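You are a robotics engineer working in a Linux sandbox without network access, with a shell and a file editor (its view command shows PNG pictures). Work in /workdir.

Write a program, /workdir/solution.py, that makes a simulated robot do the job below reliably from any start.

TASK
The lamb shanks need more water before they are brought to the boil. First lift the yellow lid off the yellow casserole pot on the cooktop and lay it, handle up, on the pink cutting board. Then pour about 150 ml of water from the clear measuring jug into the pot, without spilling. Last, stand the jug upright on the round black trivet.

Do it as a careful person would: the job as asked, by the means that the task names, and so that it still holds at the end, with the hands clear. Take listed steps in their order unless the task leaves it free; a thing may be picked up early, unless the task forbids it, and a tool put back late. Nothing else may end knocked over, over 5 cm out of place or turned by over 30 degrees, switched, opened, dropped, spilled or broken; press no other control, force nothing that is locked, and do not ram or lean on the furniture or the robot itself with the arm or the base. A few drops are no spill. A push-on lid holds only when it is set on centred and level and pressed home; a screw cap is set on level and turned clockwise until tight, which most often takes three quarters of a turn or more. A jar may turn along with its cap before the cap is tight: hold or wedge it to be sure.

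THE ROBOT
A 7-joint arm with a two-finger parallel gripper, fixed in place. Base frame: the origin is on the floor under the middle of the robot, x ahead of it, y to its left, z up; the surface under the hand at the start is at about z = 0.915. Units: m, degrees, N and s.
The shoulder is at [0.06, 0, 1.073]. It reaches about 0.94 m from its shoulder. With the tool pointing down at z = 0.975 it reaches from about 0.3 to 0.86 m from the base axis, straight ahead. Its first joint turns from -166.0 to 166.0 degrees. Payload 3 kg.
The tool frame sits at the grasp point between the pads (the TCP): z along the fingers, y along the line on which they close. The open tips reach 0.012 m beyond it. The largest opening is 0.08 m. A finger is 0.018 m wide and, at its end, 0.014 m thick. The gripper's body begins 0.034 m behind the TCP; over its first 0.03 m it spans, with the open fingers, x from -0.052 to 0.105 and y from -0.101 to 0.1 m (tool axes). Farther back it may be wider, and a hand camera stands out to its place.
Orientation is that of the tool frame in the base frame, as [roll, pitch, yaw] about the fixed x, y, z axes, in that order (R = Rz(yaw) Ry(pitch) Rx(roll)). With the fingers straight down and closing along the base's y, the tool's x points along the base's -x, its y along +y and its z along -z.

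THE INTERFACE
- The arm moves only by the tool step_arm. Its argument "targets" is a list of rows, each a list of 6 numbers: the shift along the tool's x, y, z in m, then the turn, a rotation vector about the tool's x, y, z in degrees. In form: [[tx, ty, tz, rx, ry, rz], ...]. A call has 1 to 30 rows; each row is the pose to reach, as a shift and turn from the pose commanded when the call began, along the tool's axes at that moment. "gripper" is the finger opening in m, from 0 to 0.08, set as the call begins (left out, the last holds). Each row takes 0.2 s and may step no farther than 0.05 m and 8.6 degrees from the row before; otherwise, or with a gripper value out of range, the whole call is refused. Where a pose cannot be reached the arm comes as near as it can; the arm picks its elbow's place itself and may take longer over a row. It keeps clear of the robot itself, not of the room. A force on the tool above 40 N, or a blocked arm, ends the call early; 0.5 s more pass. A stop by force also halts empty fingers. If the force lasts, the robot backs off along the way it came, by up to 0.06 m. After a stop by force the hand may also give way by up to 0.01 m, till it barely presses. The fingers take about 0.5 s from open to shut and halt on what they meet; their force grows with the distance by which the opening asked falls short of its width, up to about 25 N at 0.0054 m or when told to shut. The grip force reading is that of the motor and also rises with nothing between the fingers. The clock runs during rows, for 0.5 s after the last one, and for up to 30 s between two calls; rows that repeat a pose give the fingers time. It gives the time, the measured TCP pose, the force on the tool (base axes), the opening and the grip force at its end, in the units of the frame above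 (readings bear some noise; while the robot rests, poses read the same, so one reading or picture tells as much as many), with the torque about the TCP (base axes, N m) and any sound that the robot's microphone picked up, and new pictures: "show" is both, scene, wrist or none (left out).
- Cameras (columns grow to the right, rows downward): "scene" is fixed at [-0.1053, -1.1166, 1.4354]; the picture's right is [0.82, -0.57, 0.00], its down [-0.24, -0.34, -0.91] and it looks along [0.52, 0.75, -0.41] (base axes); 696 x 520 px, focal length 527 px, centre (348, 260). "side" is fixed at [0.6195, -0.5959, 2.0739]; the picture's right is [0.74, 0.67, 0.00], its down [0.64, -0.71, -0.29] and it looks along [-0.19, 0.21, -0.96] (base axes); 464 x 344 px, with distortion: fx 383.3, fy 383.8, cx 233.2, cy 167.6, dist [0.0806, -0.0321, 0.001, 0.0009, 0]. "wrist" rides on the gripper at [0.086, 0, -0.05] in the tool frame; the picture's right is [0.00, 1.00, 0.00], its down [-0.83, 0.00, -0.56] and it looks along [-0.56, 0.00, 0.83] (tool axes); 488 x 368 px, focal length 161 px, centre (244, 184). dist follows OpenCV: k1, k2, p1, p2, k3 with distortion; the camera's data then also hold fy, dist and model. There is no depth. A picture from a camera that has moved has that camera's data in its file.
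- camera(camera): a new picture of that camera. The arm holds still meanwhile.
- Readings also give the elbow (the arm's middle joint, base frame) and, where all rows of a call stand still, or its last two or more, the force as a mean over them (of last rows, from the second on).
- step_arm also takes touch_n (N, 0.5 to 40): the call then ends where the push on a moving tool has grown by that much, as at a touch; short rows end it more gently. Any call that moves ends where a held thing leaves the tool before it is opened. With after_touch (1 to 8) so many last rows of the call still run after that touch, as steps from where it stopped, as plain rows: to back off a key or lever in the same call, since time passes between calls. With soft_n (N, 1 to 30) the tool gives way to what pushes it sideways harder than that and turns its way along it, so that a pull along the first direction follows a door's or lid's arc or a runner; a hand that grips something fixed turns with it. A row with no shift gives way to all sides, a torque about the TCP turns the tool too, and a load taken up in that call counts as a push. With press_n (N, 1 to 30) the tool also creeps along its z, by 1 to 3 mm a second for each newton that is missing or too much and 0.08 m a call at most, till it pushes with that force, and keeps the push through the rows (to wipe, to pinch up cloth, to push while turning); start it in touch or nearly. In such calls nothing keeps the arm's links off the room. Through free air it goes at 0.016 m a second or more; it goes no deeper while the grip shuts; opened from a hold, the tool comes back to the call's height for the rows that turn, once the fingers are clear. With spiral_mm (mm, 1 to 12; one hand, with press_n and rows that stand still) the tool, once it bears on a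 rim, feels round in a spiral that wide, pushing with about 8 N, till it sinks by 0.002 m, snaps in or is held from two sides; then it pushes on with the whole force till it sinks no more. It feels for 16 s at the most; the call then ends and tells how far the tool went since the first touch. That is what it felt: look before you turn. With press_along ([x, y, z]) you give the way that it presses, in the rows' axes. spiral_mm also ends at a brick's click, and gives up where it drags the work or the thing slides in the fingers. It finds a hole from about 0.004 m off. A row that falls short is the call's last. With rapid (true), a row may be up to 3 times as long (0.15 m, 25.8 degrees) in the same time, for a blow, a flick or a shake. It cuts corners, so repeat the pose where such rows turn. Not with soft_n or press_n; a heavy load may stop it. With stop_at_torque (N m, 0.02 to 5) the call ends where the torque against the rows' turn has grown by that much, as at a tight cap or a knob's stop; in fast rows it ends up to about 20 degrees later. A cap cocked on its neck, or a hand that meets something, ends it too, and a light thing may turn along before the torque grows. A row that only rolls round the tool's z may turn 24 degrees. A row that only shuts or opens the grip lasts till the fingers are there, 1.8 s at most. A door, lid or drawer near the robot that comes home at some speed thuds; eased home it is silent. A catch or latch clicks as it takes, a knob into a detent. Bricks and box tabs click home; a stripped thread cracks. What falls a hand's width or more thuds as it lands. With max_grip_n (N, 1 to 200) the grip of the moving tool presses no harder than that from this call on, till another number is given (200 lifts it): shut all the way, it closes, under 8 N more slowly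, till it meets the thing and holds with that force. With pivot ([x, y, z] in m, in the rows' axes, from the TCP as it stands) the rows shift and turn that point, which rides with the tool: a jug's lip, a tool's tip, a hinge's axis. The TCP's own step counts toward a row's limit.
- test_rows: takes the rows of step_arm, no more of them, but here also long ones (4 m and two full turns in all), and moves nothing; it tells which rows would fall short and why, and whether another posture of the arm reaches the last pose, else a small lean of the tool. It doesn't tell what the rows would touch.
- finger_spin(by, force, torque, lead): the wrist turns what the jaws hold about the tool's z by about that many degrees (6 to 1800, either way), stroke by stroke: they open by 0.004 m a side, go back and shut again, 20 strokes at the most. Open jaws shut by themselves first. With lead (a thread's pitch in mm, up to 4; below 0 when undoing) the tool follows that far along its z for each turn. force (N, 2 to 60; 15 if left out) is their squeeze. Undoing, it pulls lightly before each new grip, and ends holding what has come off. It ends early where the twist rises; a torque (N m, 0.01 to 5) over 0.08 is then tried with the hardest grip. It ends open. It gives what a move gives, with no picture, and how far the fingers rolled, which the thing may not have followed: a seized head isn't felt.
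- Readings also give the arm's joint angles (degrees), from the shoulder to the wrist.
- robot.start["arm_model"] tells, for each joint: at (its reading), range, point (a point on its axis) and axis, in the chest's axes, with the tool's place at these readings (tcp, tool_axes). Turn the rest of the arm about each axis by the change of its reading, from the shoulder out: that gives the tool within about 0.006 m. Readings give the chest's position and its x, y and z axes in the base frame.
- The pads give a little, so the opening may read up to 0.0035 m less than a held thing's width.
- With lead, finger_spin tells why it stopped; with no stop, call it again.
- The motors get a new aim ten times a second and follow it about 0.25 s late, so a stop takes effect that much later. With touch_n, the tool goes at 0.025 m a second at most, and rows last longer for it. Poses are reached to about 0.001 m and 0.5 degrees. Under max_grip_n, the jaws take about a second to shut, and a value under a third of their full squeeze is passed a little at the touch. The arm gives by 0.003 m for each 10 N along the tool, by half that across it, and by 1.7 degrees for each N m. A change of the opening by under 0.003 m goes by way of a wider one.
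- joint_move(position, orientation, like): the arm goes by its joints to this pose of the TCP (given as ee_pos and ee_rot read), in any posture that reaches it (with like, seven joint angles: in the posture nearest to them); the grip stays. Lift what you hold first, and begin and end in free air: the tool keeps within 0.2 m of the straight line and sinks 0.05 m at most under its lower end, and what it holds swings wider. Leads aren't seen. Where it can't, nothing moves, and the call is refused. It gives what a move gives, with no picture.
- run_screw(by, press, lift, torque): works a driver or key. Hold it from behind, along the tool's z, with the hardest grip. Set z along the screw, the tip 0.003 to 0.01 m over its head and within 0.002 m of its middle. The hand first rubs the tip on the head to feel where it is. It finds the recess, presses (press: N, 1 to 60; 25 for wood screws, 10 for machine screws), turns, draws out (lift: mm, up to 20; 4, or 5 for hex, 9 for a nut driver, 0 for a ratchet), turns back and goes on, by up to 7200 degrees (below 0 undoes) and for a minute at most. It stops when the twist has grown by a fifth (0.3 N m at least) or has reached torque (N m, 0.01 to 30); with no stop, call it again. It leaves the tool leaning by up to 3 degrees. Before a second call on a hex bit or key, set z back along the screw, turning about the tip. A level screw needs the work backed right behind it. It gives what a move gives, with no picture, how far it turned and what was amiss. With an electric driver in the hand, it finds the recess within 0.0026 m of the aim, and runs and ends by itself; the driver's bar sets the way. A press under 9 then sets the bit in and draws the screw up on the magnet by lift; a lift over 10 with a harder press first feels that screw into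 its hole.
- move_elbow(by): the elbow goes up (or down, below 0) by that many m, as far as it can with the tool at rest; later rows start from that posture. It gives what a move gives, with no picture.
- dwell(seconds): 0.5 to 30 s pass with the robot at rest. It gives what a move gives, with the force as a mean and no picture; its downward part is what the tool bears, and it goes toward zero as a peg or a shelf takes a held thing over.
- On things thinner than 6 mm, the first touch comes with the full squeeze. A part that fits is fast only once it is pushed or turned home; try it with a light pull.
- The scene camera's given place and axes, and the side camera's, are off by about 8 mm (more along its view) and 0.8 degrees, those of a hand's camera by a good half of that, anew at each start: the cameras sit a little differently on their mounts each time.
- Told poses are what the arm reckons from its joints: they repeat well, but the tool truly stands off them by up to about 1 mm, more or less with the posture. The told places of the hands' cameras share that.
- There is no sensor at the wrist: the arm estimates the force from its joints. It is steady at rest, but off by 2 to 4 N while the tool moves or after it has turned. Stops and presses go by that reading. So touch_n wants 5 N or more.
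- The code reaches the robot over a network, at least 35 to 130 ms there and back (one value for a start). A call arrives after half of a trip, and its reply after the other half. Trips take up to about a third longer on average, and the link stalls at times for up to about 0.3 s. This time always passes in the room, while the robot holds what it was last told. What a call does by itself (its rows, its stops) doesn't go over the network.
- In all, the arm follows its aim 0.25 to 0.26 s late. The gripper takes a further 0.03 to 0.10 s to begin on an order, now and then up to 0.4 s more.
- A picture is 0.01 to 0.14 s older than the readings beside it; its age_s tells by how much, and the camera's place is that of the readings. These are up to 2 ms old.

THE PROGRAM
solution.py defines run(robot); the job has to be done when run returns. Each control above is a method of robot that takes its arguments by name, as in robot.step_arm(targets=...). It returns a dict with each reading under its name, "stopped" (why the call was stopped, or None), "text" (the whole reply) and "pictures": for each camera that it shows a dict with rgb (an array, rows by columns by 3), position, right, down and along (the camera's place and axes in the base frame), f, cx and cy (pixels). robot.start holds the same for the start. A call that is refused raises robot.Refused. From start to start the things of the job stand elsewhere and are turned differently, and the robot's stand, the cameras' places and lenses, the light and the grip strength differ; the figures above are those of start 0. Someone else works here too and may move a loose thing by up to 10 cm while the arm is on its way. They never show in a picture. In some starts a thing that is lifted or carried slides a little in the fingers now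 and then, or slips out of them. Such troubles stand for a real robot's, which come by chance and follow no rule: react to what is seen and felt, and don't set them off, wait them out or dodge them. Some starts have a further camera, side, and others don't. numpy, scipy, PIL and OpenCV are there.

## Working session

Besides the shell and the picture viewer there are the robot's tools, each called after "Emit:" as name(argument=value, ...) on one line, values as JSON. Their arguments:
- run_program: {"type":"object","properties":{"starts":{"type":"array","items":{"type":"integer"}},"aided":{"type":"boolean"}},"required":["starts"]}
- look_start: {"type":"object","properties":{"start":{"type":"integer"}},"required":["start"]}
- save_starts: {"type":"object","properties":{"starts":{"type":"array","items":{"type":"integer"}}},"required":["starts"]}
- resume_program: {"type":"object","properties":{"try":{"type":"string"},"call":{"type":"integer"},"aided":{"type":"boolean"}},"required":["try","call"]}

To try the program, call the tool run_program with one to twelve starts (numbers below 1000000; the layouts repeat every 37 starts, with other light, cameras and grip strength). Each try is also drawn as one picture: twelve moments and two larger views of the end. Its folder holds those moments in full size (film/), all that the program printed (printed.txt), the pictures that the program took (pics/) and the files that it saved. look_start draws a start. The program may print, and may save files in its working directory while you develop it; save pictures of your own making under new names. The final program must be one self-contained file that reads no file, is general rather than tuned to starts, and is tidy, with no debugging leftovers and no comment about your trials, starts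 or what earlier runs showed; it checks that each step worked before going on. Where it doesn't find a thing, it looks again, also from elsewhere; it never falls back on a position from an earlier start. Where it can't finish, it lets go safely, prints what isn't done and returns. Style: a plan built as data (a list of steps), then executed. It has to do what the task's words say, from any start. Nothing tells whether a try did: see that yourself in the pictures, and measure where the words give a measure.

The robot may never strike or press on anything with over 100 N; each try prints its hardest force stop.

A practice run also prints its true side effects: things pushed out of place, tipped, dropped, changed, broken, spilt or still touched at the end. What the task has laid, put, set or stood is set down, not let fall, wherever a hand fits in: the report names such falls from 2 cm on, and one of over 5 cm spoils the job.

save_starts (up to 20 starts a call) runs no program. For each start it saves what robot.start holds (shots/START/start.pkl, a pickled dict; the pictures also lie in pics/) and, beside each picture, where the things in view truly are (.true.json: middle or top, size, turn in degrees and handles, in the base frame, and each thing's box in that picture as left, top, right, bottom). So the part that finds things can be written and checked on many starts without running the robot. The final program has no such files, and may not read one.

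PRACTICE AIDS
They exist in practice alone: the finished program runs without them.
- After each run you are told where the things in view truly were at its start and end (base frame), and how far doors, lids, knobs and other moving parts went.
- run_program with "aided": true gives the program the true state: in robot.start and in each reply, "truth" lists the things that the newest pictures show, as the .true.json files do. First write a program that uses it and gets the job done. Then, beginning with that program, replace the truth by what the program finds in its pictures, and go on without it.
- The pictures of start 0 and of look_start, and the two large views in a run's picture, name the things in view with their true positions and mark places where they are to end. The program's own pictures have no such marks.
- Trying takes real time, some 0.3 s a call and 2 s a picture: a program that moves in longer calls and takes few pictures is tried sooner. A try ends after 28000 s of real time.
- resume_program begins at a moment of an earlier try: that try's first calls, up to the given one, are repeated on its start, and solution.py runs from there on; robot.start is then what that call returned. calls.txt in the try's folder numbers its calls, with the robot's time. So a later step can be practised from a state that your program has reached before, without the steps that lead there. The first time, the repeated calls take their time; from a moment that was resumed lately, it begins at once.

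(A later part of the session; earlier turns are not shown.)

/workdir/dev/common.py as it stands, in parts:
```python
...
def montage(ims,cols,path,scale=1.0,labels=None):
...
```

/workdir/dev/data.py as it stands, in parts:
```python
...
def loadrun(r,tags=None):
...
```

```bash
cd /workdir/dev && cat p3.py && cat e2.py && cat logw.py
```

```text
# ---------------------------------------------------------------- the arm

class Trouble(Exception):
    """A step did not work out."""


def posture(tool):
    """The wrist's distance from the shoulder, and the last joint's twist from mid range."""
    shoulder = tool.inverse()(SHOULDER) + [0, 0, WRIST_BEHIND]
    return np.hypot(norm(shoulder[:2]) - WRIST_ASIDE, shoulder[2]), wrap(azimuth(shoulder) - 45)


def strain(tool):
    """A cost that grows toward the limits of reach and twist, and steeply beyond them."""
    stretch, twist = posture(tool)
    return (30 * max(0, stretch - FULL_STRETCH + 0.03) + 2000 * max(0, stretch - FULL_STRETCH)
            + 0.03 * max(0, abs(twist) - 125) + max(0, abs(twist) - 152))


def bearing(point):
    return azimuth(point - SHOULDER)


def within_reach(tool):
    """The pose, drawn toward the shoulder as far as need be."""
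    inward = -0.002 * heading(bearing(tool.p))
    for _ in range(200):
        if posture(tool)[0] <= FULL_STRETCH:
            break
        tool = tool + inward
    return tool


def divide(curve, step, step_degrees):
    """Poses along curve(t), for t up to 1, that lie no farther apart than the steps."""
    times = np.linspace(0, 1, 21)
    poses = [curve(t) for t in times]
    rows = np.cumsum([0] + [max(norm(b.p - a.p) / step, norm(rotvec(a.R.T @ b.R)) / step_degrees, 1e-6)
                            for a, b in zip(poses, poses[1:])])
    return [curve(t) for t in np.interp(np.linspace(0, rows[-1], int(rows[-1]) + 2), rows, times)[1:]]


def straight(start, goal):
    spin = rotvec(start.R.T @ goal.R)
    return lambda t: Pose(start.p + t * (goal.p - start.p), start.R @ turn(t * spin))


def swing(start, goal, grip):
    """A curve round the shoulder that keeps a held thing level and the last joint in range."""
    def polar(tool):
        thing = tool * grip.inverse()
        side, tilt = bearing(thing.p), unit(np.cross(UP, thing.R[:, 2])) * thing.tilt
        yaw = azimuth(turn(-tilt) @ thing.R[:, 0])
        return np.r_[apart(thing.p, SHOULDER), side, thing.p[2], turn(-side * UP) @ tilt, yaw - side]

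    def curve(t):
        x = first + t * (last - first)
        place = at_height(SHOULDER + x[0] * heading(x[1]), x[2])
        return within_reach(Pose(place, turn(x[1] * UP) @ turn(x[3:6]) @ turn(x[6] * UP)) * grip)

    first, last = polar(start), polar(goal)
    twist = posture(goal)[1] - posture(start)[1]
    last[6] = first[6] + twist + wrap(last[6] - first[6] - twist)
    return curve


def viewpoint(eye, twist, gaze):
    """Tool pose with the hand camera at eye, looking gaze degrees from straight down.

    With no twist it looks away from the robot.
    """
    tool = downward(eye, bearing(eye) + 180 + twist, gaze - CAMERA_SLANT)
    return within_reach(tool * Pose(-CAMERA_PLACE))


class Arm:
    """The robot's controls, in terms of poses in the base frame."""

    def __init__(self, robot):
        self.robot, self.mount, self.grip = robot, np.zeros(6), None
        self.casts = {name: colour_cast(picture["rgb"]) for name, picture in robot.start["pictures"].items()}
        self.note(robot.start)

    def note(self, reply):
        self.reply, self.opening = reply, reply["width"]
        self.tool = Pose(reply["ee_pos"], Rotation.from_euler("xyz", reply["ee_rot"], degrees=True).as_matrix())
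        self.load = -reply.get("mean force", reply["wrist_force"])[2]

    def follow(self, poses, **options):
        """Goes through the poses. Tells whether a touch that was asked for ended the way."""
        for first in range(0, len(poses), 20):
            shifts = [self.tool.inverse() * pose for pose in poses[first:first + 20]]
            rows = [np.r_[shift.p, rotvec(shift.R)].tolist() for shift in shifts]
            self.note(self.robot.step_arm(targets=rows, **options))
            stop = self.reply["stopped"]
            if stop and "touch_n" in options and "force" in stop:
                return True
            if stop or any(key.startswith("out of reach") for key in self.reply):
                raise Trouble(stop or "a pose is out of reach")
        return False

    def move(self, goal, step=0.02, step_degrees=5, rest=0, **options):
        poses = divide(straight(self.tool, goal), step, step_degrees)
        return self.follow(poses + poses[-1:] * rest, **options)

    def swing(self, goal, step=0.04, step_degrees=7.5, **options):
        poses = divide(swing(self.tool, goal, self.grip or downward((0, 0, 0))), step, step_degrees)
        self.follow(poses + poses[-1:] * 2, **options)

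    def fingers(self, opening):
        self.note(self.robot.step_arm(targets=[[0.0] * 6] * 3, gripper=opening))

    def look(self, camera="wrist"):
        picture = self.robot.camera(camera=camera)["pictures"][camera]
        if camera == "wrist":
            return View(picture, self.mount, self.casts[camera], self.tool, self.opening)
        return View(picture, cast=self.casts[camera])

    def look_from(self, eye, twist, gaze):
        self.swing(viewpoint(eye, twist, gaze), gripper=0.08)
        return self.look()

    def look_at(self, point, height, twist, gaze):
        back = height * np.tan(np.radians(gaze)) * heading(bearing(point) + 180 + twist)
        return self.look_from(point + back + height * UP, twist, gaze)


def run(robot):
    a=Arm(robot)
    def T(n):
        for t,o in robot.log[::-1]:
            for x in o.get('truth',[]):
                if x['name']==n: return dict(x,c=np.array(x.get('centre',x.get('top'))))
    lid=T('casserole lid')['c']; b=T('pink cutting board')['c']; s=np.sign(bearing(b)-bearing(lid)); rb=apart(b,SHOULDER)
    robot.tag='survey'
    for da,r,tw,g in ((-8,.5,-30,15),(5,.36,40,10),(30,.5,100,10),(25,.68,170,5),(8,rb-.1,140,5),(-4,rb-.18,60,20)):
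        a.look_from(at_height(SHOULDER+r*heading(bearing(b)+s*da),1.32),tw,g)
    robot.tag='lidview'
    for tw in (50,-40): a.look_at(lid,.2,tw,30)
    j=T('measuring jug'); c=at_height(j['c']-.0155*heading(j['yaw']),COUNTER)
    robot.tag='trivetview'
    a.look_at(T('trivet')['c'],.3,0,20)
    robot.tag='jugview'
    for tw in (-60,60,170): a.look_at(c,.29,tw,22)
    C=[]
    for side in (1,-1):
        g=180-32*side; G=Pose(0.0569*heading(g)+0.119*UP,turn(4*heading(g+90)))*downward((0,0,0),g+90*side)
        t=level(c,j['yaw']+180)*G; C.append((strain(t)+side*.01,side,t))
    t=min(C)[2]
    robot.tag='jugpre'
    a.swing(t*Pose([0,0,-.085])); a.look()
    a.move(t*Pose([0,0,-.05]),rest=2,gripper=.03); a.look()

import pickle, sys
class Logged:
    def __init__(s,r):
        s.r=r; s.start=r.start; s.Refused=r.Refused; s.log=[('start',dict(r.start))]; s.tag=None
    def __getattr__(s,n):
        def f(**k):
            o=getattr(s.r,n)(**k); tag=s.tag
            if tag is None:
                fr=sys._getframe(1)
                while fr and (type(fr.f_locals.get('self')).__name__!='Job' or fr.f_code.co_name[0]=='<'): fr=fr.f_back
                tag=fr.f_code.co_name if fr else ''
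            s.log.append((tag,dict(o)))
            if 'ee_pos' in o: print('#',len(s.log)-1,tag,'t',o['clock'],o['ee_pos'],o['ee_rot'],'F',o['wrist_force'],'w',o['width'],o['finger_force'],'q',[round(q) for q in o['joint angles']],(o['stopped'] or '')[:100],[k for k in o if k.startswith('out of')] or '', {k:v for k,v in o.items() if 'sound' in k or 'heard' in k} or '')
            return o
        return f
_run=run
def run(robot):
    np.set_printoptions(precision=3,suppress=True,linewidth=200)
    L=Logged(robot)
    try: _run(L)
    finally:
        pickle.dump(L.log,open('log.pkl','wb')); print(' '*2500)
```

```bash
cd /workdir/dev && cat data.py && cat g3.py && cat t14.py && cat t15.py && cat hand.py && cat aided1.py && ls ../runs
```

```text
import pickle,os,glob,time,sys
from common import montage
import numpy as np
np.set_printoptions(precision=3,suppress=True,linewidth=200)
for f in sorted(glob.glob('/workdir/dev/p[0-9].py')): exec(compile(open(f).read(),f,'exec'))
def runs(*pats): return [os.path.basename(r) for p in pats for r in sorted(glob.glob('/workdir/runs/'+p+'*'),key=lambda r:(r.split('_')[0],int(r.split('start')[-1]))) if os.path.exists(r+'/log.pkl')]
NAMES={'casserole lid':'lid','casserole pot':'pot','measuring jug':'jug','pink cutting board':'board','trivet':'trivet'}
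def loadrun(r,tags=None):
    L=pickle.load(open(f'/workdir/runs/{r}/log.pkl','rb')); cast=colour_cast(L[0][1]['pictures']['wrist']['rgb'])
    cf=f'/tmp/mount_{r}.npy'; mount=np.load(cf) if os.path.exists(cf) else None
    V=[];K={}
    for t,o in L[::-1]:
        for x in o.get('truth',[]):
            if x['name'] in NAMES: K[NAMES[x['name']]]=x
    for i,(t,o) in enumerate(L):
        if 'ee_pos' in o: last=o
        for x in o.get('truth',[]):
            if x['name'] in NAMES: K[NAMES[x['name']]]=x
        if 'wrist' in o.get('pictures',{}) and (tags is None or mount is None or t in tags):
            v=View(o['pictures']['wrist'],np.zeros(6) if mount is None else mount,cast,Pose(last['ee_pos'],Rotation.from_euler('xyz',last['ee_rot'],degrees=True).as_matrix()),last['width'])
            v.tag=t; v.i=i; v.K=dict(K); v.o=o; v.run=r; V.append(v)
    if mount is None:
        np.save(cf,calibrate([v for v in V if v.tag=='survey'])); return loadrun(r,tags)
    return V
def tjug(v):
    j=v.K['jug']; return level(at_height(np.array(j['centre'])-.0155*heading(j['yaw']),j['foot_top_z'][0]),j['yaw']+180)
def u8(x,lo=0,hi=255): return (ramp(np.nan_to_num(x),lo,hi)*255).astype(np.uint8)
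def dots(im,uv,col,k=1,r=1):
    for u in np.atleast_2d(uv): cv2.circle(im,tuple(int(a) for a in np.clip(np.round((u+.5)*k-.5),-9999,9999)),r,col,-1)
from data import *
def model(x):
    H=strap([(.062,x[0]),(.078,x[1]),(x[2],x[3]),(x[4],.111),(x[5],.08),(x[6],x[7])])*[-1,1,1]
    a=heading(np.linspace(0,180,9)); tip=np.concatenate([oval(x[9]/2*k,x[8]/2*k,-x[10]*np.sqrt(1-k*k),count=16) for k in (1,.85,.5,.1)])+H[-1]
    return H,tip
def cap(tip,v,p):
    P,N=outline(tip,v,p); e=p.inverse()(v.pose.p); r=unit(P-e); d=unit(-UP+r*r[:,2:]); m=(N*d).sum(1)>.5; return P[m][::4],N[m][::4]
def edges(V,x):
    H,tip=model(x)
    return lambda p:[e for v in V for e in (Edge(v,p,flanks(H,x[8],x[9],v,p),'veil',2),Edge(v,p,cap(tip,v,p),'veil',2))]+body_edges(V,p)+water_edges(V,p,.0437)
def tj(v):
    side=1 if v.tool.inverse()(v.K['jug']['centre'])[1]<0 else -1
    g=180-32*side; G=Pose(0.0572*heading(g)+0.1235*UP,turn(4*heading(g+90)))*downward((0,0,0),g+90*side)
    j0=v.tool*G.inverse(); return j0+(v.K['jug']['centre']-j0([-.0145,0,.0725]))
if __name__=='__main__':
    x=np.array([.1325,.132,.09,.125,.095,.095,.095,.034,.023,.0125,.008])
    S=[loadrun(r,['jugview','jugpre']) for r in runs('013')[:6]]; P=[tjug(V[0]) for V in S]
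    S2=[loadrun(r,['juglift','stage'])[k:k+1] for r in ['010_start%d'%i for i in (5,9,10,34,4,7)]+['007_start1','007_start16'] for k in (0,1)]; S+=S2; P+=[tj(V[0]) for V in S2]; P0=P
    for it in range(3):
        P=[refine(edges(V,x),p,FREE,(2.5,1.5))[1] for V,p in zip(S,P)]
        E=np.array([np.r_[(q.inverse()*p)([0,0,.1])*1000-[0,0,100],rotvec((q.inverse()*p).R)] for q,p in zip(P0,P)]); print(E[6:].mean(0),E[6:].std(0))
        def f(y):
            return -np.mean([support(edges(V,y/1000)(p),p.p,p.R,2.5 if it==0 else 1.5) for V,p in zip(S,P)])*100
        x=minimize(f,x*1000,method='L-BFGS-B',options=dict(eps=.3,maxfun=200)).x/1000; print(x*1000,f(x*1000))
    ims=[]
    for V,p in list(zip(S,P))[7:18:2]:
        v=V[0]; im=cv2.resize(np.dstack([u8(v.smooth('veil',1),0,45)]*3),None,fx=3,fy=3)
        for e in edges([v],x)(p): dots(im,v.project(p(e.points)),(255,0,0),3)
        ims.append(im[270:770,420:1050])
    montage(ims[:3],3,'/tmp/m.png')
from t10 import *
for r in ['010_start%d'%i for i in (5,9,10,24,34,4,7)]+['007_start1','007_start16']:
    V=loadrun(r,['juglift','stage','pretilt','over','after','stage2','trivpre','trivover']); v=V[0]
    side=1 if v.tool.inverse()(v.K['jug']['centre'])[1]<0 else -1
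    g=180-32*side; G=Pose(0.0572*heading(g)+0.1235*UP,turn(4*heading(g+90)))*downward((0,0,0),g+90*side); o=[]
    for v in V:
        s,j=fit_held_jug(v,v.tool*G.inverse()); t=v.K['jug']
        e=1000*(j([-.0155,0,.0725])-t['centre']); x='%s %.2f %.0fmm %.1f'%(v.tag[-5:],s,norm(e),j.tilt-t['tilt'])
        if j.tilt<15: w=find_water([v],j); x+=' W%.2f %.0f'%(w[0],millilitres(w[1]))
        if 0: x+=' T'+flat(v.K['trivet'],find_trivet([v],off(v.K['trivet'].get('top',v.K['trivet'].get('centre')))))
        o.append(x)
    print(r,' | '.join(o))
from t10 import *
ims=[]
for r,tag in (('010_start9','stage'),('010_start10','stage'),('010_start34','stage'),('010_start34','stage2'),('010_start24','stage'),('010_start34','juglift')):
    v=loadrun(r,[tag])[0]
    side=1 if v.tool.inverse()(v.K['jug']['centre'])[1]<0 else -1
    g=180-32*side; G=Pose(0.0572*heading(g)+0.1235*UP,turn(4*heading(g+90)))*downward((0,0,0),g+90*side); o=[]
    j0=v.tool*G.inverse(); j0=j0+(v.K['jug']['centre']-j0([-.0145,0,.0725]))
    s,j=fit_held_jug(v,v.tool*G.inverse())
    im=cv2.resize(np.dstack([u8(v.smooth('veil',1),0,45)]*3),None,fx=2,fy=2)
    for p,col in ((j0,(0,255,0)),(j,(255,0,0))):
        for e in body_edges([v],p)+handle_edges([v],p)+water_edges([v],p,.0437 if tag!='stage2' else .024): dots(im,v.project(p(e.points)),col,2)
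    ims.append(im[170:690,310:950] if side<0 else im[170:690,20:660])
montage(ims,3,'/tmp/m.png')
import sys
from common import *
from lib0 import *
np.set_printoptions(precision=0,suppress=True,linewidth=200)
for r in sys.argv[1:]:
    L=pickle.load(open(f'/workdir/runs/{r}/log.pkl','rb')); print(r); prev={}
    for i,(t,o) in enumerate(L):
        if 'ee_pos' not in o: continue
        p=np.array(o['ee_pos']);R=eul(o['ee_rot'])
        l=truth(o,'casserole lid'); held=('casserole lid' if l and np.linalg.norm(l['handles'][0]-p)<.12 else 'measuring jug') if o['finger_force']>5 else None
        for n in ('casserole lid','casserole pot','measuring jug','pink cutting board','trivet'):
            x=truth(o,n)
            if not x: continue
            c=np.array(x.get('top',x.get('centre')))[:2]
            if n in prev and n!=held and np.linalg.norm(c-prev[n])>.012: print('  MOVED',i,t,o['clock'],n,1000*(c-prev[n]))
            prev[n]=c
        if held and truth(o,held):
            x=truth(o,held)
            print(' ',i,t,o['clock'],'lean %.0f'%np.degrees(np.arccos(-R[2,2])),'h',1000*R.T@(x['handles'][0]-p),'c',1000*R.T@(x['centre']-p),'tilt',x['tilt'],'w',o['width'],o['finger_force'],'Fz',o['wrist_force'][2],(o['stopped'] or '')[:90])
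SH=np.array([0.06,0,1.073])
def wrap(a,lo=-180): return (a-lo)%360+lo
def azim(v): return np.degrees(np.arctan2(v[1],v[0]))
def posture(p,R):
    v=R.T@(SH-p)+[0,0,0.207]
    return np.hypot(np.hypot(v[0],v[1])-0.088,v[2]), wrap(azim(v),-135)
def split(R):
    z=-R[:,2]; ax=np.cross(UP,z); n=np.linalg.norm(ax)
    sw=ax/max(n,1e-9)*np.degrees(np.arctan2(n,z[2]))
    return sw, azim((rv(-sw)@R)[:,0])
def arc(p0,R0,p1,R1,ds=0.04,da=7.5,G=None):
    gp,gR=G or (np.zeros(3),tool(0))
    def par(p,R):
        O=R@gR.T; c=p-O@gp; a=azim(c-SH); sw,y=split(O@tool(0))
        return np.r_[np.hypot(*(c-SH)[:2]),a,c[2],Rz(-a)@sw,y-a]
    def pose(x):
        O=Rz(x[1])@rv(x[3:6])@Rz(x[6])
        return np.r_[(SH+x[0]*dirv(x[1]))[:2],x[2]]+O@gp,O@gR
    x0,x1=par(p0,R0),par(np.array(p1),R1)
    tw=posture(p1,R1)[1]-posture(p0,R0)[1]; x1[6]=x0[6]+tw+wrap(x1[6]-x0[6]-tw)
    P=[pose(x0+(x1-x0)*t) for t in np.linspace(0,1,11)]
    n=max(max(np.linalg.norm(b[0]-a[0])/ds,np.degrees(Rot.from_matrix(a[1].T@b[1]).magnitude())/da) for a,b in zip(P,P[1:]))
    n=int(n*10)+1
    return [pose(x0+(x1-x0)*(i+1)/n) for i in range(n)]
def strain(p,R):
    d,t=posture(p,R)
    return max(0,d-0.68)*30+max(0,d-0.712)*1000+max(0,abs(t-45)-125)*.03+max(0,abs(t-45)-152)
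def run(robot):
    a=Arm(robot); K={}
    def upd(o=None):
        o=o or a.o
        for t in o.get('truth',[]):
            if t['name'] in ('casserole lid','casserole pot','measuring jug','pink cutting board','trivet'): K[t['name'].split()[-1]]=dict(t,c=np.array(t.get('centre',t.get('top'))))
    def go(p,R,tag='',ds=.04,da=7.5,**k):
        o=a.follow(arc(a.p,a.R,p,R,ds,da,K.get('G') if a.o['finger_force']>5 else None),tag,**k); upd(); return o
    def chk(o):
        if o['stopped'] or any(k.startswith('out of') for k in o): raise RuntimeError(o['text'][-300:])
    def lid():
        upd(); h=np.array(K['lid']['handles'][0]); ra=azim(h-SH)
        for d in (-35,35): go(h-0.07*dirv(ra+d)+0.1*UP,tool(ra+d+180,15),'lidview',show='wrist',gripper=0.08)
        h=np.array(K['lid']['handles'][0]); b=K['board']; C=[]
        for flip in (0,180):
            for lean in range(-10,41,5):
                R=tool(K['lid']['yaw']+flip,-lean); c0=strain(h+0.06*UP,R)+abs(lean)*.02
                for y in range(0,360,10):
                    if abs(wrap(2*(y-b['yaw'])))<60: continue
                    for off in (0,.015,.03):
                        p=np.r_[b['c'][:2],0.983]-off*dirv(azim(b['c']-SH))
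                        ky=K['pot']['yaw']+105; c1=max(0,(p-K['pot']['c'])@dirv(ky)+.671+(abs(.142*np.cos(np.radians(y-ky)))**1.5+abs(.104*np.sin(np.radians(y-ky)))**1.5)**(2/3)-.905)*300
                        C.append((c1+c0+strain(p+0.04*UP,tool(y,-lean))+off*30+abs(posture(h,R)[1]-posture(p,tool(y,-lean))[1])*.002,flip,lean,y,off))
        c,flip,lean,y,off=min(C); print('LIDPLAN',min(C))
        R=tool(K['lid']['yaw']+flip,-lean)
        chk(go(h-0.07*R[:,2],R,'lidpre',show='wrist')); h=np.array(K['lid']['handles'][0]); R=tool(K['lid']['yaw']+flip,-lean)
        chk(a.move(h-0.03*R[:,2],R,gripper=0.038)); h=h-(.0145 if abs(lean)<15 else .013)*UP; K['G']=(np.zeros(3),tool(0,-lean)); chk(a.move(h,R,ds=.01,tag='liddown'))
        a.move(h,gripper=0,hold=2,tag='lidgrip',show='wrist')
        chk(a.move(np.r_[h[:2],1.125],ds=.008,hold=1,tag='lidlift',show='both')); upd()
        b=K['board']; p=np.r_[b['c'][:2],0.983]-off*dirv(azim(b['c']-SH)); R=tool(y,-lean)
        q=np.r_[p[:2],1.125]
        while posture(q,R)[0]>0.71: q-=0.003*dirv(azim(q-SH))
        chk(go(q,R,'lidover',ds=.025,da=6,show='both'))
        b=K['board']; p=np.r_[b['c'][:2],0.983]-off*dirv(azim(b['c']-SH))
        chk(a.move(p+.025*UP,ds=.02,tag='lidlow',show='both'))
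        a.move(p-.006*UP,ds=.004,touch_n=14,tag='lidset')
        a.move(a.p,gripper=0.045,hold=1)
        a.move(a.p-0.06*a.R[:,2])
        ra=azim(p-SH); q=p+0.17*UP-0.05*dirv(ra)
        while posture(q,tool(ra+180,20))[0]>0.69: q-=0.003*dirv(ra)
        go(q,tool(ra+180,20),'lidcheck',show='both',gripper=0.08)
    tip=np.array([0.071,0,0.145]); S={}
    def jc(): j=K['jug']; return np.r_[(j['c']-.0155*dirv(j['yaw']))[:2],j['foot_top_z'][0]]
    def jug():
        upd(); c=jc(); ra=azim(c-SH)
        chk(go(c+0.26*UP,tool(ra+180),'jugview',show='both',gripper=0.08)); c=jc()
        chk(go(c+0.22*UP+0.07*dirv(ra+110),tool(ra+110),'jugview',show='wrist')); c=jc()
        chk(go(c+0.22*UP+0.07*dirv(ra+270),tool(ra+270),'jugview',show='wrist')); c=jc()
        C=[]
        for side in (1,-1):
            g=180-32*side; gR=rv(4*dirv(g+90))@tool(g+90*side); gp=0.0572*dirv(g)+0.1235*UP
            Rj=Rz(K['jug']['yaw']+180); C.append((strain(c+Rj@gp,Rj@gR)+side*.01,side,gp,gR))
        _,side,gp,gR=min(C); print('SIDE',side); K['G']=(gp,gR)
        def up(c,az): return np.array(c)+Rz(az)@gp,Rz(az)@gR
        p,R=up(c,K['jug']['yaw']+180)
        chk(go(p-0.07*R[:,2],R,'jugpre',show='wrist')); c=jc(); p,R=up(c,K['jug']['yaw']+180)
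        chk(a.move(p-0.045*R[:,2],R,gripper=0.028)); chk(a.move(p,ds=.01))
        a.move(p,gripper=0,hold=2,tag='juggrip',show='wrist')
        chk(a.move(p+0.035*UP,ds=.008,hold=1,tag='juglift',show='both'))
        if 'poured' not in S:
            P=K['pot']['c']; ra=azim(P-SH); az=ra+wrap(K['pot']['yaw']-ra,0)%180+180
            def at(t,back=0):
                Rj=Rz(az)@Ry(t); pj=np.r_[P[:2],1.05+0.145*np.cos(np.radians(t+8))]-back*dirv(ra)-Rj@tip
                return pj+Rj@gp,Rj@gR
            back=0
            while max(posture(*at(t,back))[0] for t in (50,72))>0.708: back+=.005
            print('BACK',back)
            q=np.r_[P[:2],0.95]-0.26*dirv(ra)
            chk(go(*up(q,az),'stage',ds=.03,da=6,show='both'))
            chk(go(*at(50,.24),'pretilt',ds=.02,da=4,show='wrist'))
            chk(a.move(*at(50,back),ds=.02,tag='over',show='both'))
            def tilt(t0,t1,step,hold=0,**k): return a.follow([at(t,back) for t in np.linspace(t0,t1,int(abs(t1-t0)/step)+2)[1:]]+[at(t1,back)]*hold,**k)
            chk(tilt(50,58,2)); chk(tilt(58,70,.5,15,tag='top',show='wrist')); chk(tilt(70,50,2,tag='after',show='wrist')); S['poured']=1
            chk(a.move(*at(50,.24),ds=.02))
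            chk(go(*up(q,az),'stage2',ds=.02,da=4,show='both'))
        upd(); T=np.r_[K['trivet']['c'][:2],.933]; ra=azim(T-SH)
        _,az,off=min((strain(*up(T-off*dirv(ra)+.02*UP,az))+off*40+abs(posture(*up(T,az))[1]-posture(a.p,a.R)[1])*.002,az,off) for az in range(0,360,10) for off in (0,.01,.02,.03,.04))
        print('TRIV',az,off)
        chk(go(*up(T-(off+.08)*dirv(ra)+.04*UP,az),'trivpre',ds=.03,da=6,show='both')); T=np.r_[K['trivet']['c'][:2],.933]
        chk(go(*up(T-off*dirv(ra)+.015*UP,az),'trivover',ds=.02,show='both'))
        a.move(a.p-.022*UP,ds=.003,touch_n=7,tag='jugset')
        a.move(a.p,gripper=0.03,hold=1)
        q=a.p+.04*UP; R=rv(-8*dirv(ra+90))@a.R
        chk(a.move(q,R,ds=.01,tag='jugoff'))
        go(T+.2*UP-0.17*dirv(ra),tool(ra+180,15),'final',show='both',gripper=.08)
    try:
        upd(); ra=azim(K['lid']['c']-SH)
        for d,r,tw in ((0,.5,0),(-22,.58,25),(-45,.42,-25),(-65,.5,10)):
            go(SH+r*dirv(ra+d)+.19*UP,tool(ra+d+180+tw),'survey',show='wrist')
        b=K['board']['c']; ra=azim(b-SH); r=min(.68,np.hypot(*(b-SH)[:2])-.05)
        for d in (-12,10): go(SH+r*dirv(ra+d)+.12*UP,tool(ra+180-d,8),'boardview',show='wrist')
        for f in (lid,jug):
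            for k in range(3):
                try: f(); break
                except RuntimeError as e:
                    print('FAIL',f.__name__,e); a.sync()
                    a.move(a.p,hold=3,show='both',tag='fail')
                    if a.o['width']>0.001 and a.o['finger_force']>5: return
                    a.move(a.p,gripper=.04); a.move(a.p-.06*a.R[:,2]); a.sync(); upd()
    finally:
        a.save(); print(' '*2500)
003_start0
004_start0
005_start0
006_start0
007_start1
007_start14
007_start16
007_start2
008_start0
009_start0
010_start10
010_start14
010_start19
010_start2
010_start24
010_start3
010_start30
010_start34
010_start4
010_start5
010_start7
010_start9
011_start0
012_start0
013_start12
013_start15
013_start19
013_start2
013_start21
013_start26
013_start28
013_start30
013_start33
013_start34
013_start36
013_start7
```

```bash
cd /workdir; cat dev/lib0.py | head -120
```

```text
import numpy as np, pickle, cv2, time
from scipy.spatial.transform import Rotation as Rot
def eul(e): return Rot.from_euler('xyz',e,degrees=True).as_matrix()
def rv(v): return Rot.from_rotvec(v,degrees=True).as_matrix()
def Rz(a): return rv([0,0,a])
def Ry(a): return rv([0,a,0])
def dirv(a): return np.array([np.cos(np.radians(a)),np.sin(np.radians(a)),0.])
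UP=np.array([0,0,1.])
def tool(xaz,lean=0):
    """tool x toward azimuth xaz; hand leans toward x by lean"""
    return Rz(xaz)@Ry(lean)@np.diag([1.,-1,-1])
class Arm:
    def __init__(s,robot):
        s.r=robot; s.log=[]; s.take(robot.start,'start'); s.sync()
    def take(s,o,tag=''):
        s.o=o; s.mp=np.array(o['ee_pos']); s.mR=eul(o['ee_rot']); s.log.append((tag,dict(o)))
        print(len(s.log)-1,tag,'t',o['clock'],o['ee_pos'],o['ee_rot'],'F',o['wrist_force'],'M',o['moment'],'w',o['width'],o['finger_force'],'q',o['joint angles'],o['stopped'] or '', {k:v for k,v in o.items() if 'sound' in k} or '')
        return o
    def sync(s): s.p=s.mp.copy(); s.R=s.mR.copy()
    def rows(s,poses): return [list(map(float,np.r_[s.R.T@(p-s.p),Rot.from_matrix(s.R.T@R).as_rotvec(degrees=True)])) for p,R in poses]
    def follow(s,poses,tag='',**k):
        show=k.pop('show',None)
        while poses:
            c,poses=poses[:20],poses[20:]
            kk=dict(k)
            if show and not poses: kk['show']=show
            o=s.take(s.r.step_arm(targets=s.rows(c),**kk),tag)
            s.p,s.R=c[-1]
            if o['stopped']: s.sync(); break
        return o
    def move(s,p,R=None,ds=0.04,da=7,tag='',hold=0,**k):
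        R=s.R if R is None else R; p=np.array(p,float)
        w=Rot.from_matrix(s.R.T@R).as_rotvec(degrees=True)
        n=max(1,int(np.ceil(max(np.linalg.norm(p-s.p)/ds,np.linalg.norm(w)/da))))
        return s.follow([(s.p+(p-s.p)*i/n,s.R@rv(w*i/n)) for i in range(1,n+1)]+[(p,R)]*hold,tag,**k)
    def jmove(s,p,R,tag='',**k):
        o=s.take(s.r.joint_move(position=list(map(float,p)),orientation=list(map(float,Rot.from_matrix(R).as_euler('xyz',degrees=True))),**k),tag)
        s.p,s.R=np.array(p,float),R
        if o['stopped']: s.sync()
        return o
    def cam(s,c='wrist',tag=''):
        o=s.r.camera(camera=c); s.log.append((tag,dict(o))); return o
    def save(s): pickle.dump(s.log,open('log.pkl','wb'))
def truth(o,name):
    for t in o.get('truth',[]):
        if t['name']==name: return t
```

```bash
cd /workdir/dev && cat t10.py && cat common.py && cat > t16.py <<'E'
from data import *
ims=[]
for r in ('010_start9','010_start34','010_start5'):
    for v in loadrun(r,['stage','pretilt','over','trivpre']): ims.append(v.picture['rgb'])
montage(ims,4,'/tmp/m.png')
E
python3 t16.py; python3 hand.py 010_start24 | tail -22
```

```text
from data import *
from g1 import tlid
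rng=np.random.default_rng(0)
def err(T,f): d=T.inverse()*f[1]; e=np.r_[d.p*1000,rotvec(d.R)]; return '%.2f [%s]'%(f[0],' '.join('%.1f'%x for x in e if abs(x)>1e-6))
def flat(t,f): return '%.2f [%.0f %.0f]'%(f[0],1000*apart(np.array(t.get('centre',t.get('top'))),f[1].p),wrap(2*(t['yaw']-f[1].yaw))/2)
def elid(T,f): return err(T if T.R[:,0]@f[1].R[:,0]>0 else T*level([0,0,0],180),f)
off=lambda p:np.array(p)+.1*heading(rng.uniform(0,360))
if __name__=='__main__':
  for r in runs('013'):
    V=loadrun(r); G=lambda t:[v for v in V if v.tag==t]; S=G('survey'); K=S[-1].K; t=time.time()
    b=find_board(S,off(K['board']['centre'])); mid=SHOULDER+.6*heading(bearing(b[1].p)-15)
    print(r[4:],'B',flat(K['board'],b),'T',flat(K['trivet'],find_trivet(S,mid,.6)),flat(K['trivet'],find_trivet(G('trivetview'),off(K['trivet'].get('top',K['trivet'].get('centre'))))),'L',elid(tlid(S[-1]),find_lid(G('lidview'),off(K['lid']['centre']))),'%.1fs'%(time.time()-t))
    J=tjug(S[-1]); t=time.time(); j0=find_jug(S,mid,.6); j=find_jug(G('jugview'),off(J.p)); j1=find_jug(G('jugpre')[:1],off(J.p)); j2=fit_jug(G('jugview')+G('jugpre'),j[1],FREE[[0,1,2,5]]); w=find_water(G('jugview')+G('jugpre'),j2[1])
    print('     J',err(J,j0),err(J,j),err(J,j1),'W %.2f %.0f'%(w[0],millilitres(w[1])),'%.1fs'%(time.time()-t))
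import pickle, json, glob, numpy as np, cv2, os
def load(s):
    d=pickle.load(open(f'/workdir/shots/{s}/start.pkl','rb'))
    T={}
    for f in glob.glob(f'/workdir/shots/{s}/pics/*.true.json'):
        for t in json.load(open(f))['things']:
            T.setdefault(t['name'],t)
    return d,T
def starts():
    return sorted(int(x) for x in os.listdir('/workdir/shots'))
def montage(ims,cols,path,scale=1.0,labels=None):
    ims=[cv2.resize(np.ascontiguousarray(i),None,fx=scale,fy=scale,interpolation=cv2.INTER_AREA if scale<1 else cv2.INTER_CUBIC) for i in ims]
    h=max(i.shape[0] for i in ims); w=max(i.shape[1] for i in ims)
    rows=(len(ims)+cols-1)//cols
    M=np.zeros((rows*h,cols*w,3),np.uint8)
    for k,i in enumerate(ims):
        if i.ndim==2: i=np.dstack([i]*3)
        i=np.ascontiguousarray(i)
        if labels is not None: cv2.putText(i,str(labels[k]),(3,16),0,0.55,(255,0,0),2)
        M[k//cols*h:k//cols*h+i.shape[0],k%cols*w:k%cols*w+i.shape[1]]=i
    cv2.imwrite(path,M[...,::-1])
def proj(c,P):
    P=np.atleast_2d(P)-np.asarray(c['position'])
    x=P@np.asarray(c['right']); y=P@np.asarray(c['down']); z=P@np.asarray(c['along'])
    x=x/z;y=y/z
    if 'dist' in c:
        k1,k2,p1,p2,k3=c['dist']; r=x*x+y*y; g=1+k1*r+k2*r*r+k3*r**3
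        x,y=x*g+2*p1*x*y+p2*(r+2*x*x), y*g+p1*(r+2*y*y)+2*p2*x*y
    return np.stack([c['cx']+c['f']*x,c['cy']+c.get('fy',c['f'])*y],-1)
def crop(c,P,half,size=400):
    u=proj(c,P)[0]; d=(np.asarray(P)-c['position'])@c['along']; h=half*c['f']/d
    k=size/(2*h)
    M=np.array([[k,0,size/2-k*u[0]],[0,k,size/2-k*u[1]]])
    return cv2.warpAffine(c['rgb'],M,(size,size),flags=cv2.INTER_CUBIC)
010_start24
  12 lidgrip 25.9 lean 20 h [  3.  -1. -11.] c [-9.  4. 17.] tilt 8 w 0.0218 31.0 Fz 4.0 
  13 lidlift 28.0 lean 20 h [  3.   0. -11.] c [-9.  2. 19.] tilt 5 w 0.0218 30.9 Fz -16.3 
  14 lidover 32.3 lean 20 h [  4.   0. -11.] c [-8.  2. 19.] tilt 4 w 0.0218 31.3 Fz -15.8 
  15 lidlow 34.2 lean 20 h [  3.  -0. -10.] c [-9.  2. 19.] tilt 4 w 0.0218 31.1 Fz -15.9 
  16 lidset 36.7 lean 20 h [  4.   0. -10.] c [-7.  0. 19.] tilt 0 w 0.0218 30.5 Fz -10.0 stopped in row 8: the force on the tool changed by as much as was asked; the commanded pos
  27 juggrip 61.4 lean 4 h [53. 26. 43.] c [  8. -41.  55.] tilt 0 w 0.0029 31.2 Fz -0.7 
  28 juglift 63.3 lean 5 h [53. 27. 60.] c [  8. -40.  73.] tilt 0 w 0.0029 30.8 Fz -5.0 
  29 stage 67.1 lean 4 h [52. 31. 67.] c [  8. -34.  83.] tilt 4 w 0.0031 30.8 Fz -6.0 
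  30 pretilt 70.5 lean 46 h [52. 25. 69.] c [  8. -41.  81.] tilt 48 w 0.0029 31.2 Fz -4.3 
  31 over 74.4 lean 46 h [53. 26. 70.] c [  8. -41.  80.] tilt 49 w 0.0029 30.8 Fz -2.2 
  32  76.1 lean 54 h [53. 25. 70.] c [  8. -41.  80.] tilt 56 w 0.0029 30.4 Fz -2.3 
  33 top 80.6 lean 64 h [52. 24. 71.] c [  7. -42.  80.] tilt 65 w 0.0029 31.0 Fz -1.0 
  34 top 85.3 lean 66 h [52. 24. 71.] c [  8. -43.  80.] tilt 67 w 0.0029 30.3 Fz 0.2 
  35 after 88.8 lean 46 h [52. 25. 71.] c [  7. -42.  80.] tilt 48 w 0.0027 30.8 Fz 0.5 
  36  92.0 lean 46 h [46. 25. 76.] c [  0. -41.  82.] tilt 45 w 0.0026 31.0 Fz -0.6 
  37 stage2 95.3 lean 4 h [46. 29. 75.] c [ -0. -36.  85.] tilt 6 w 0.0026 31.1 Fz -2.9 
  38 trivpre 99.9 lean 5 h [45. 30. 74.] c [  0. -35.  86.] tilt 6 w 0.0026 30.5 Fz -3.7 
  39 trivpre 102.2 lean 4 h [46. 30. 74.] c [ -0. -35.  85.] tilt 7 w 0.0026 30.8 Fz -3.6 
  40 trivover 103.9 lean 5 h [52. 27. 70.] c [  8. -39.  83.] tilt 0 w 0.0026 30.7 Fz 15.3 
  41 jugset 105.1 lean 5 h [51. 27. 70.] c [  7. -39.  83.] tilt 0 w 0.0026 30.9 Fz -0.6 stopped in row 3: the force on the tool changed by as much as was asked; the commanded pos
```

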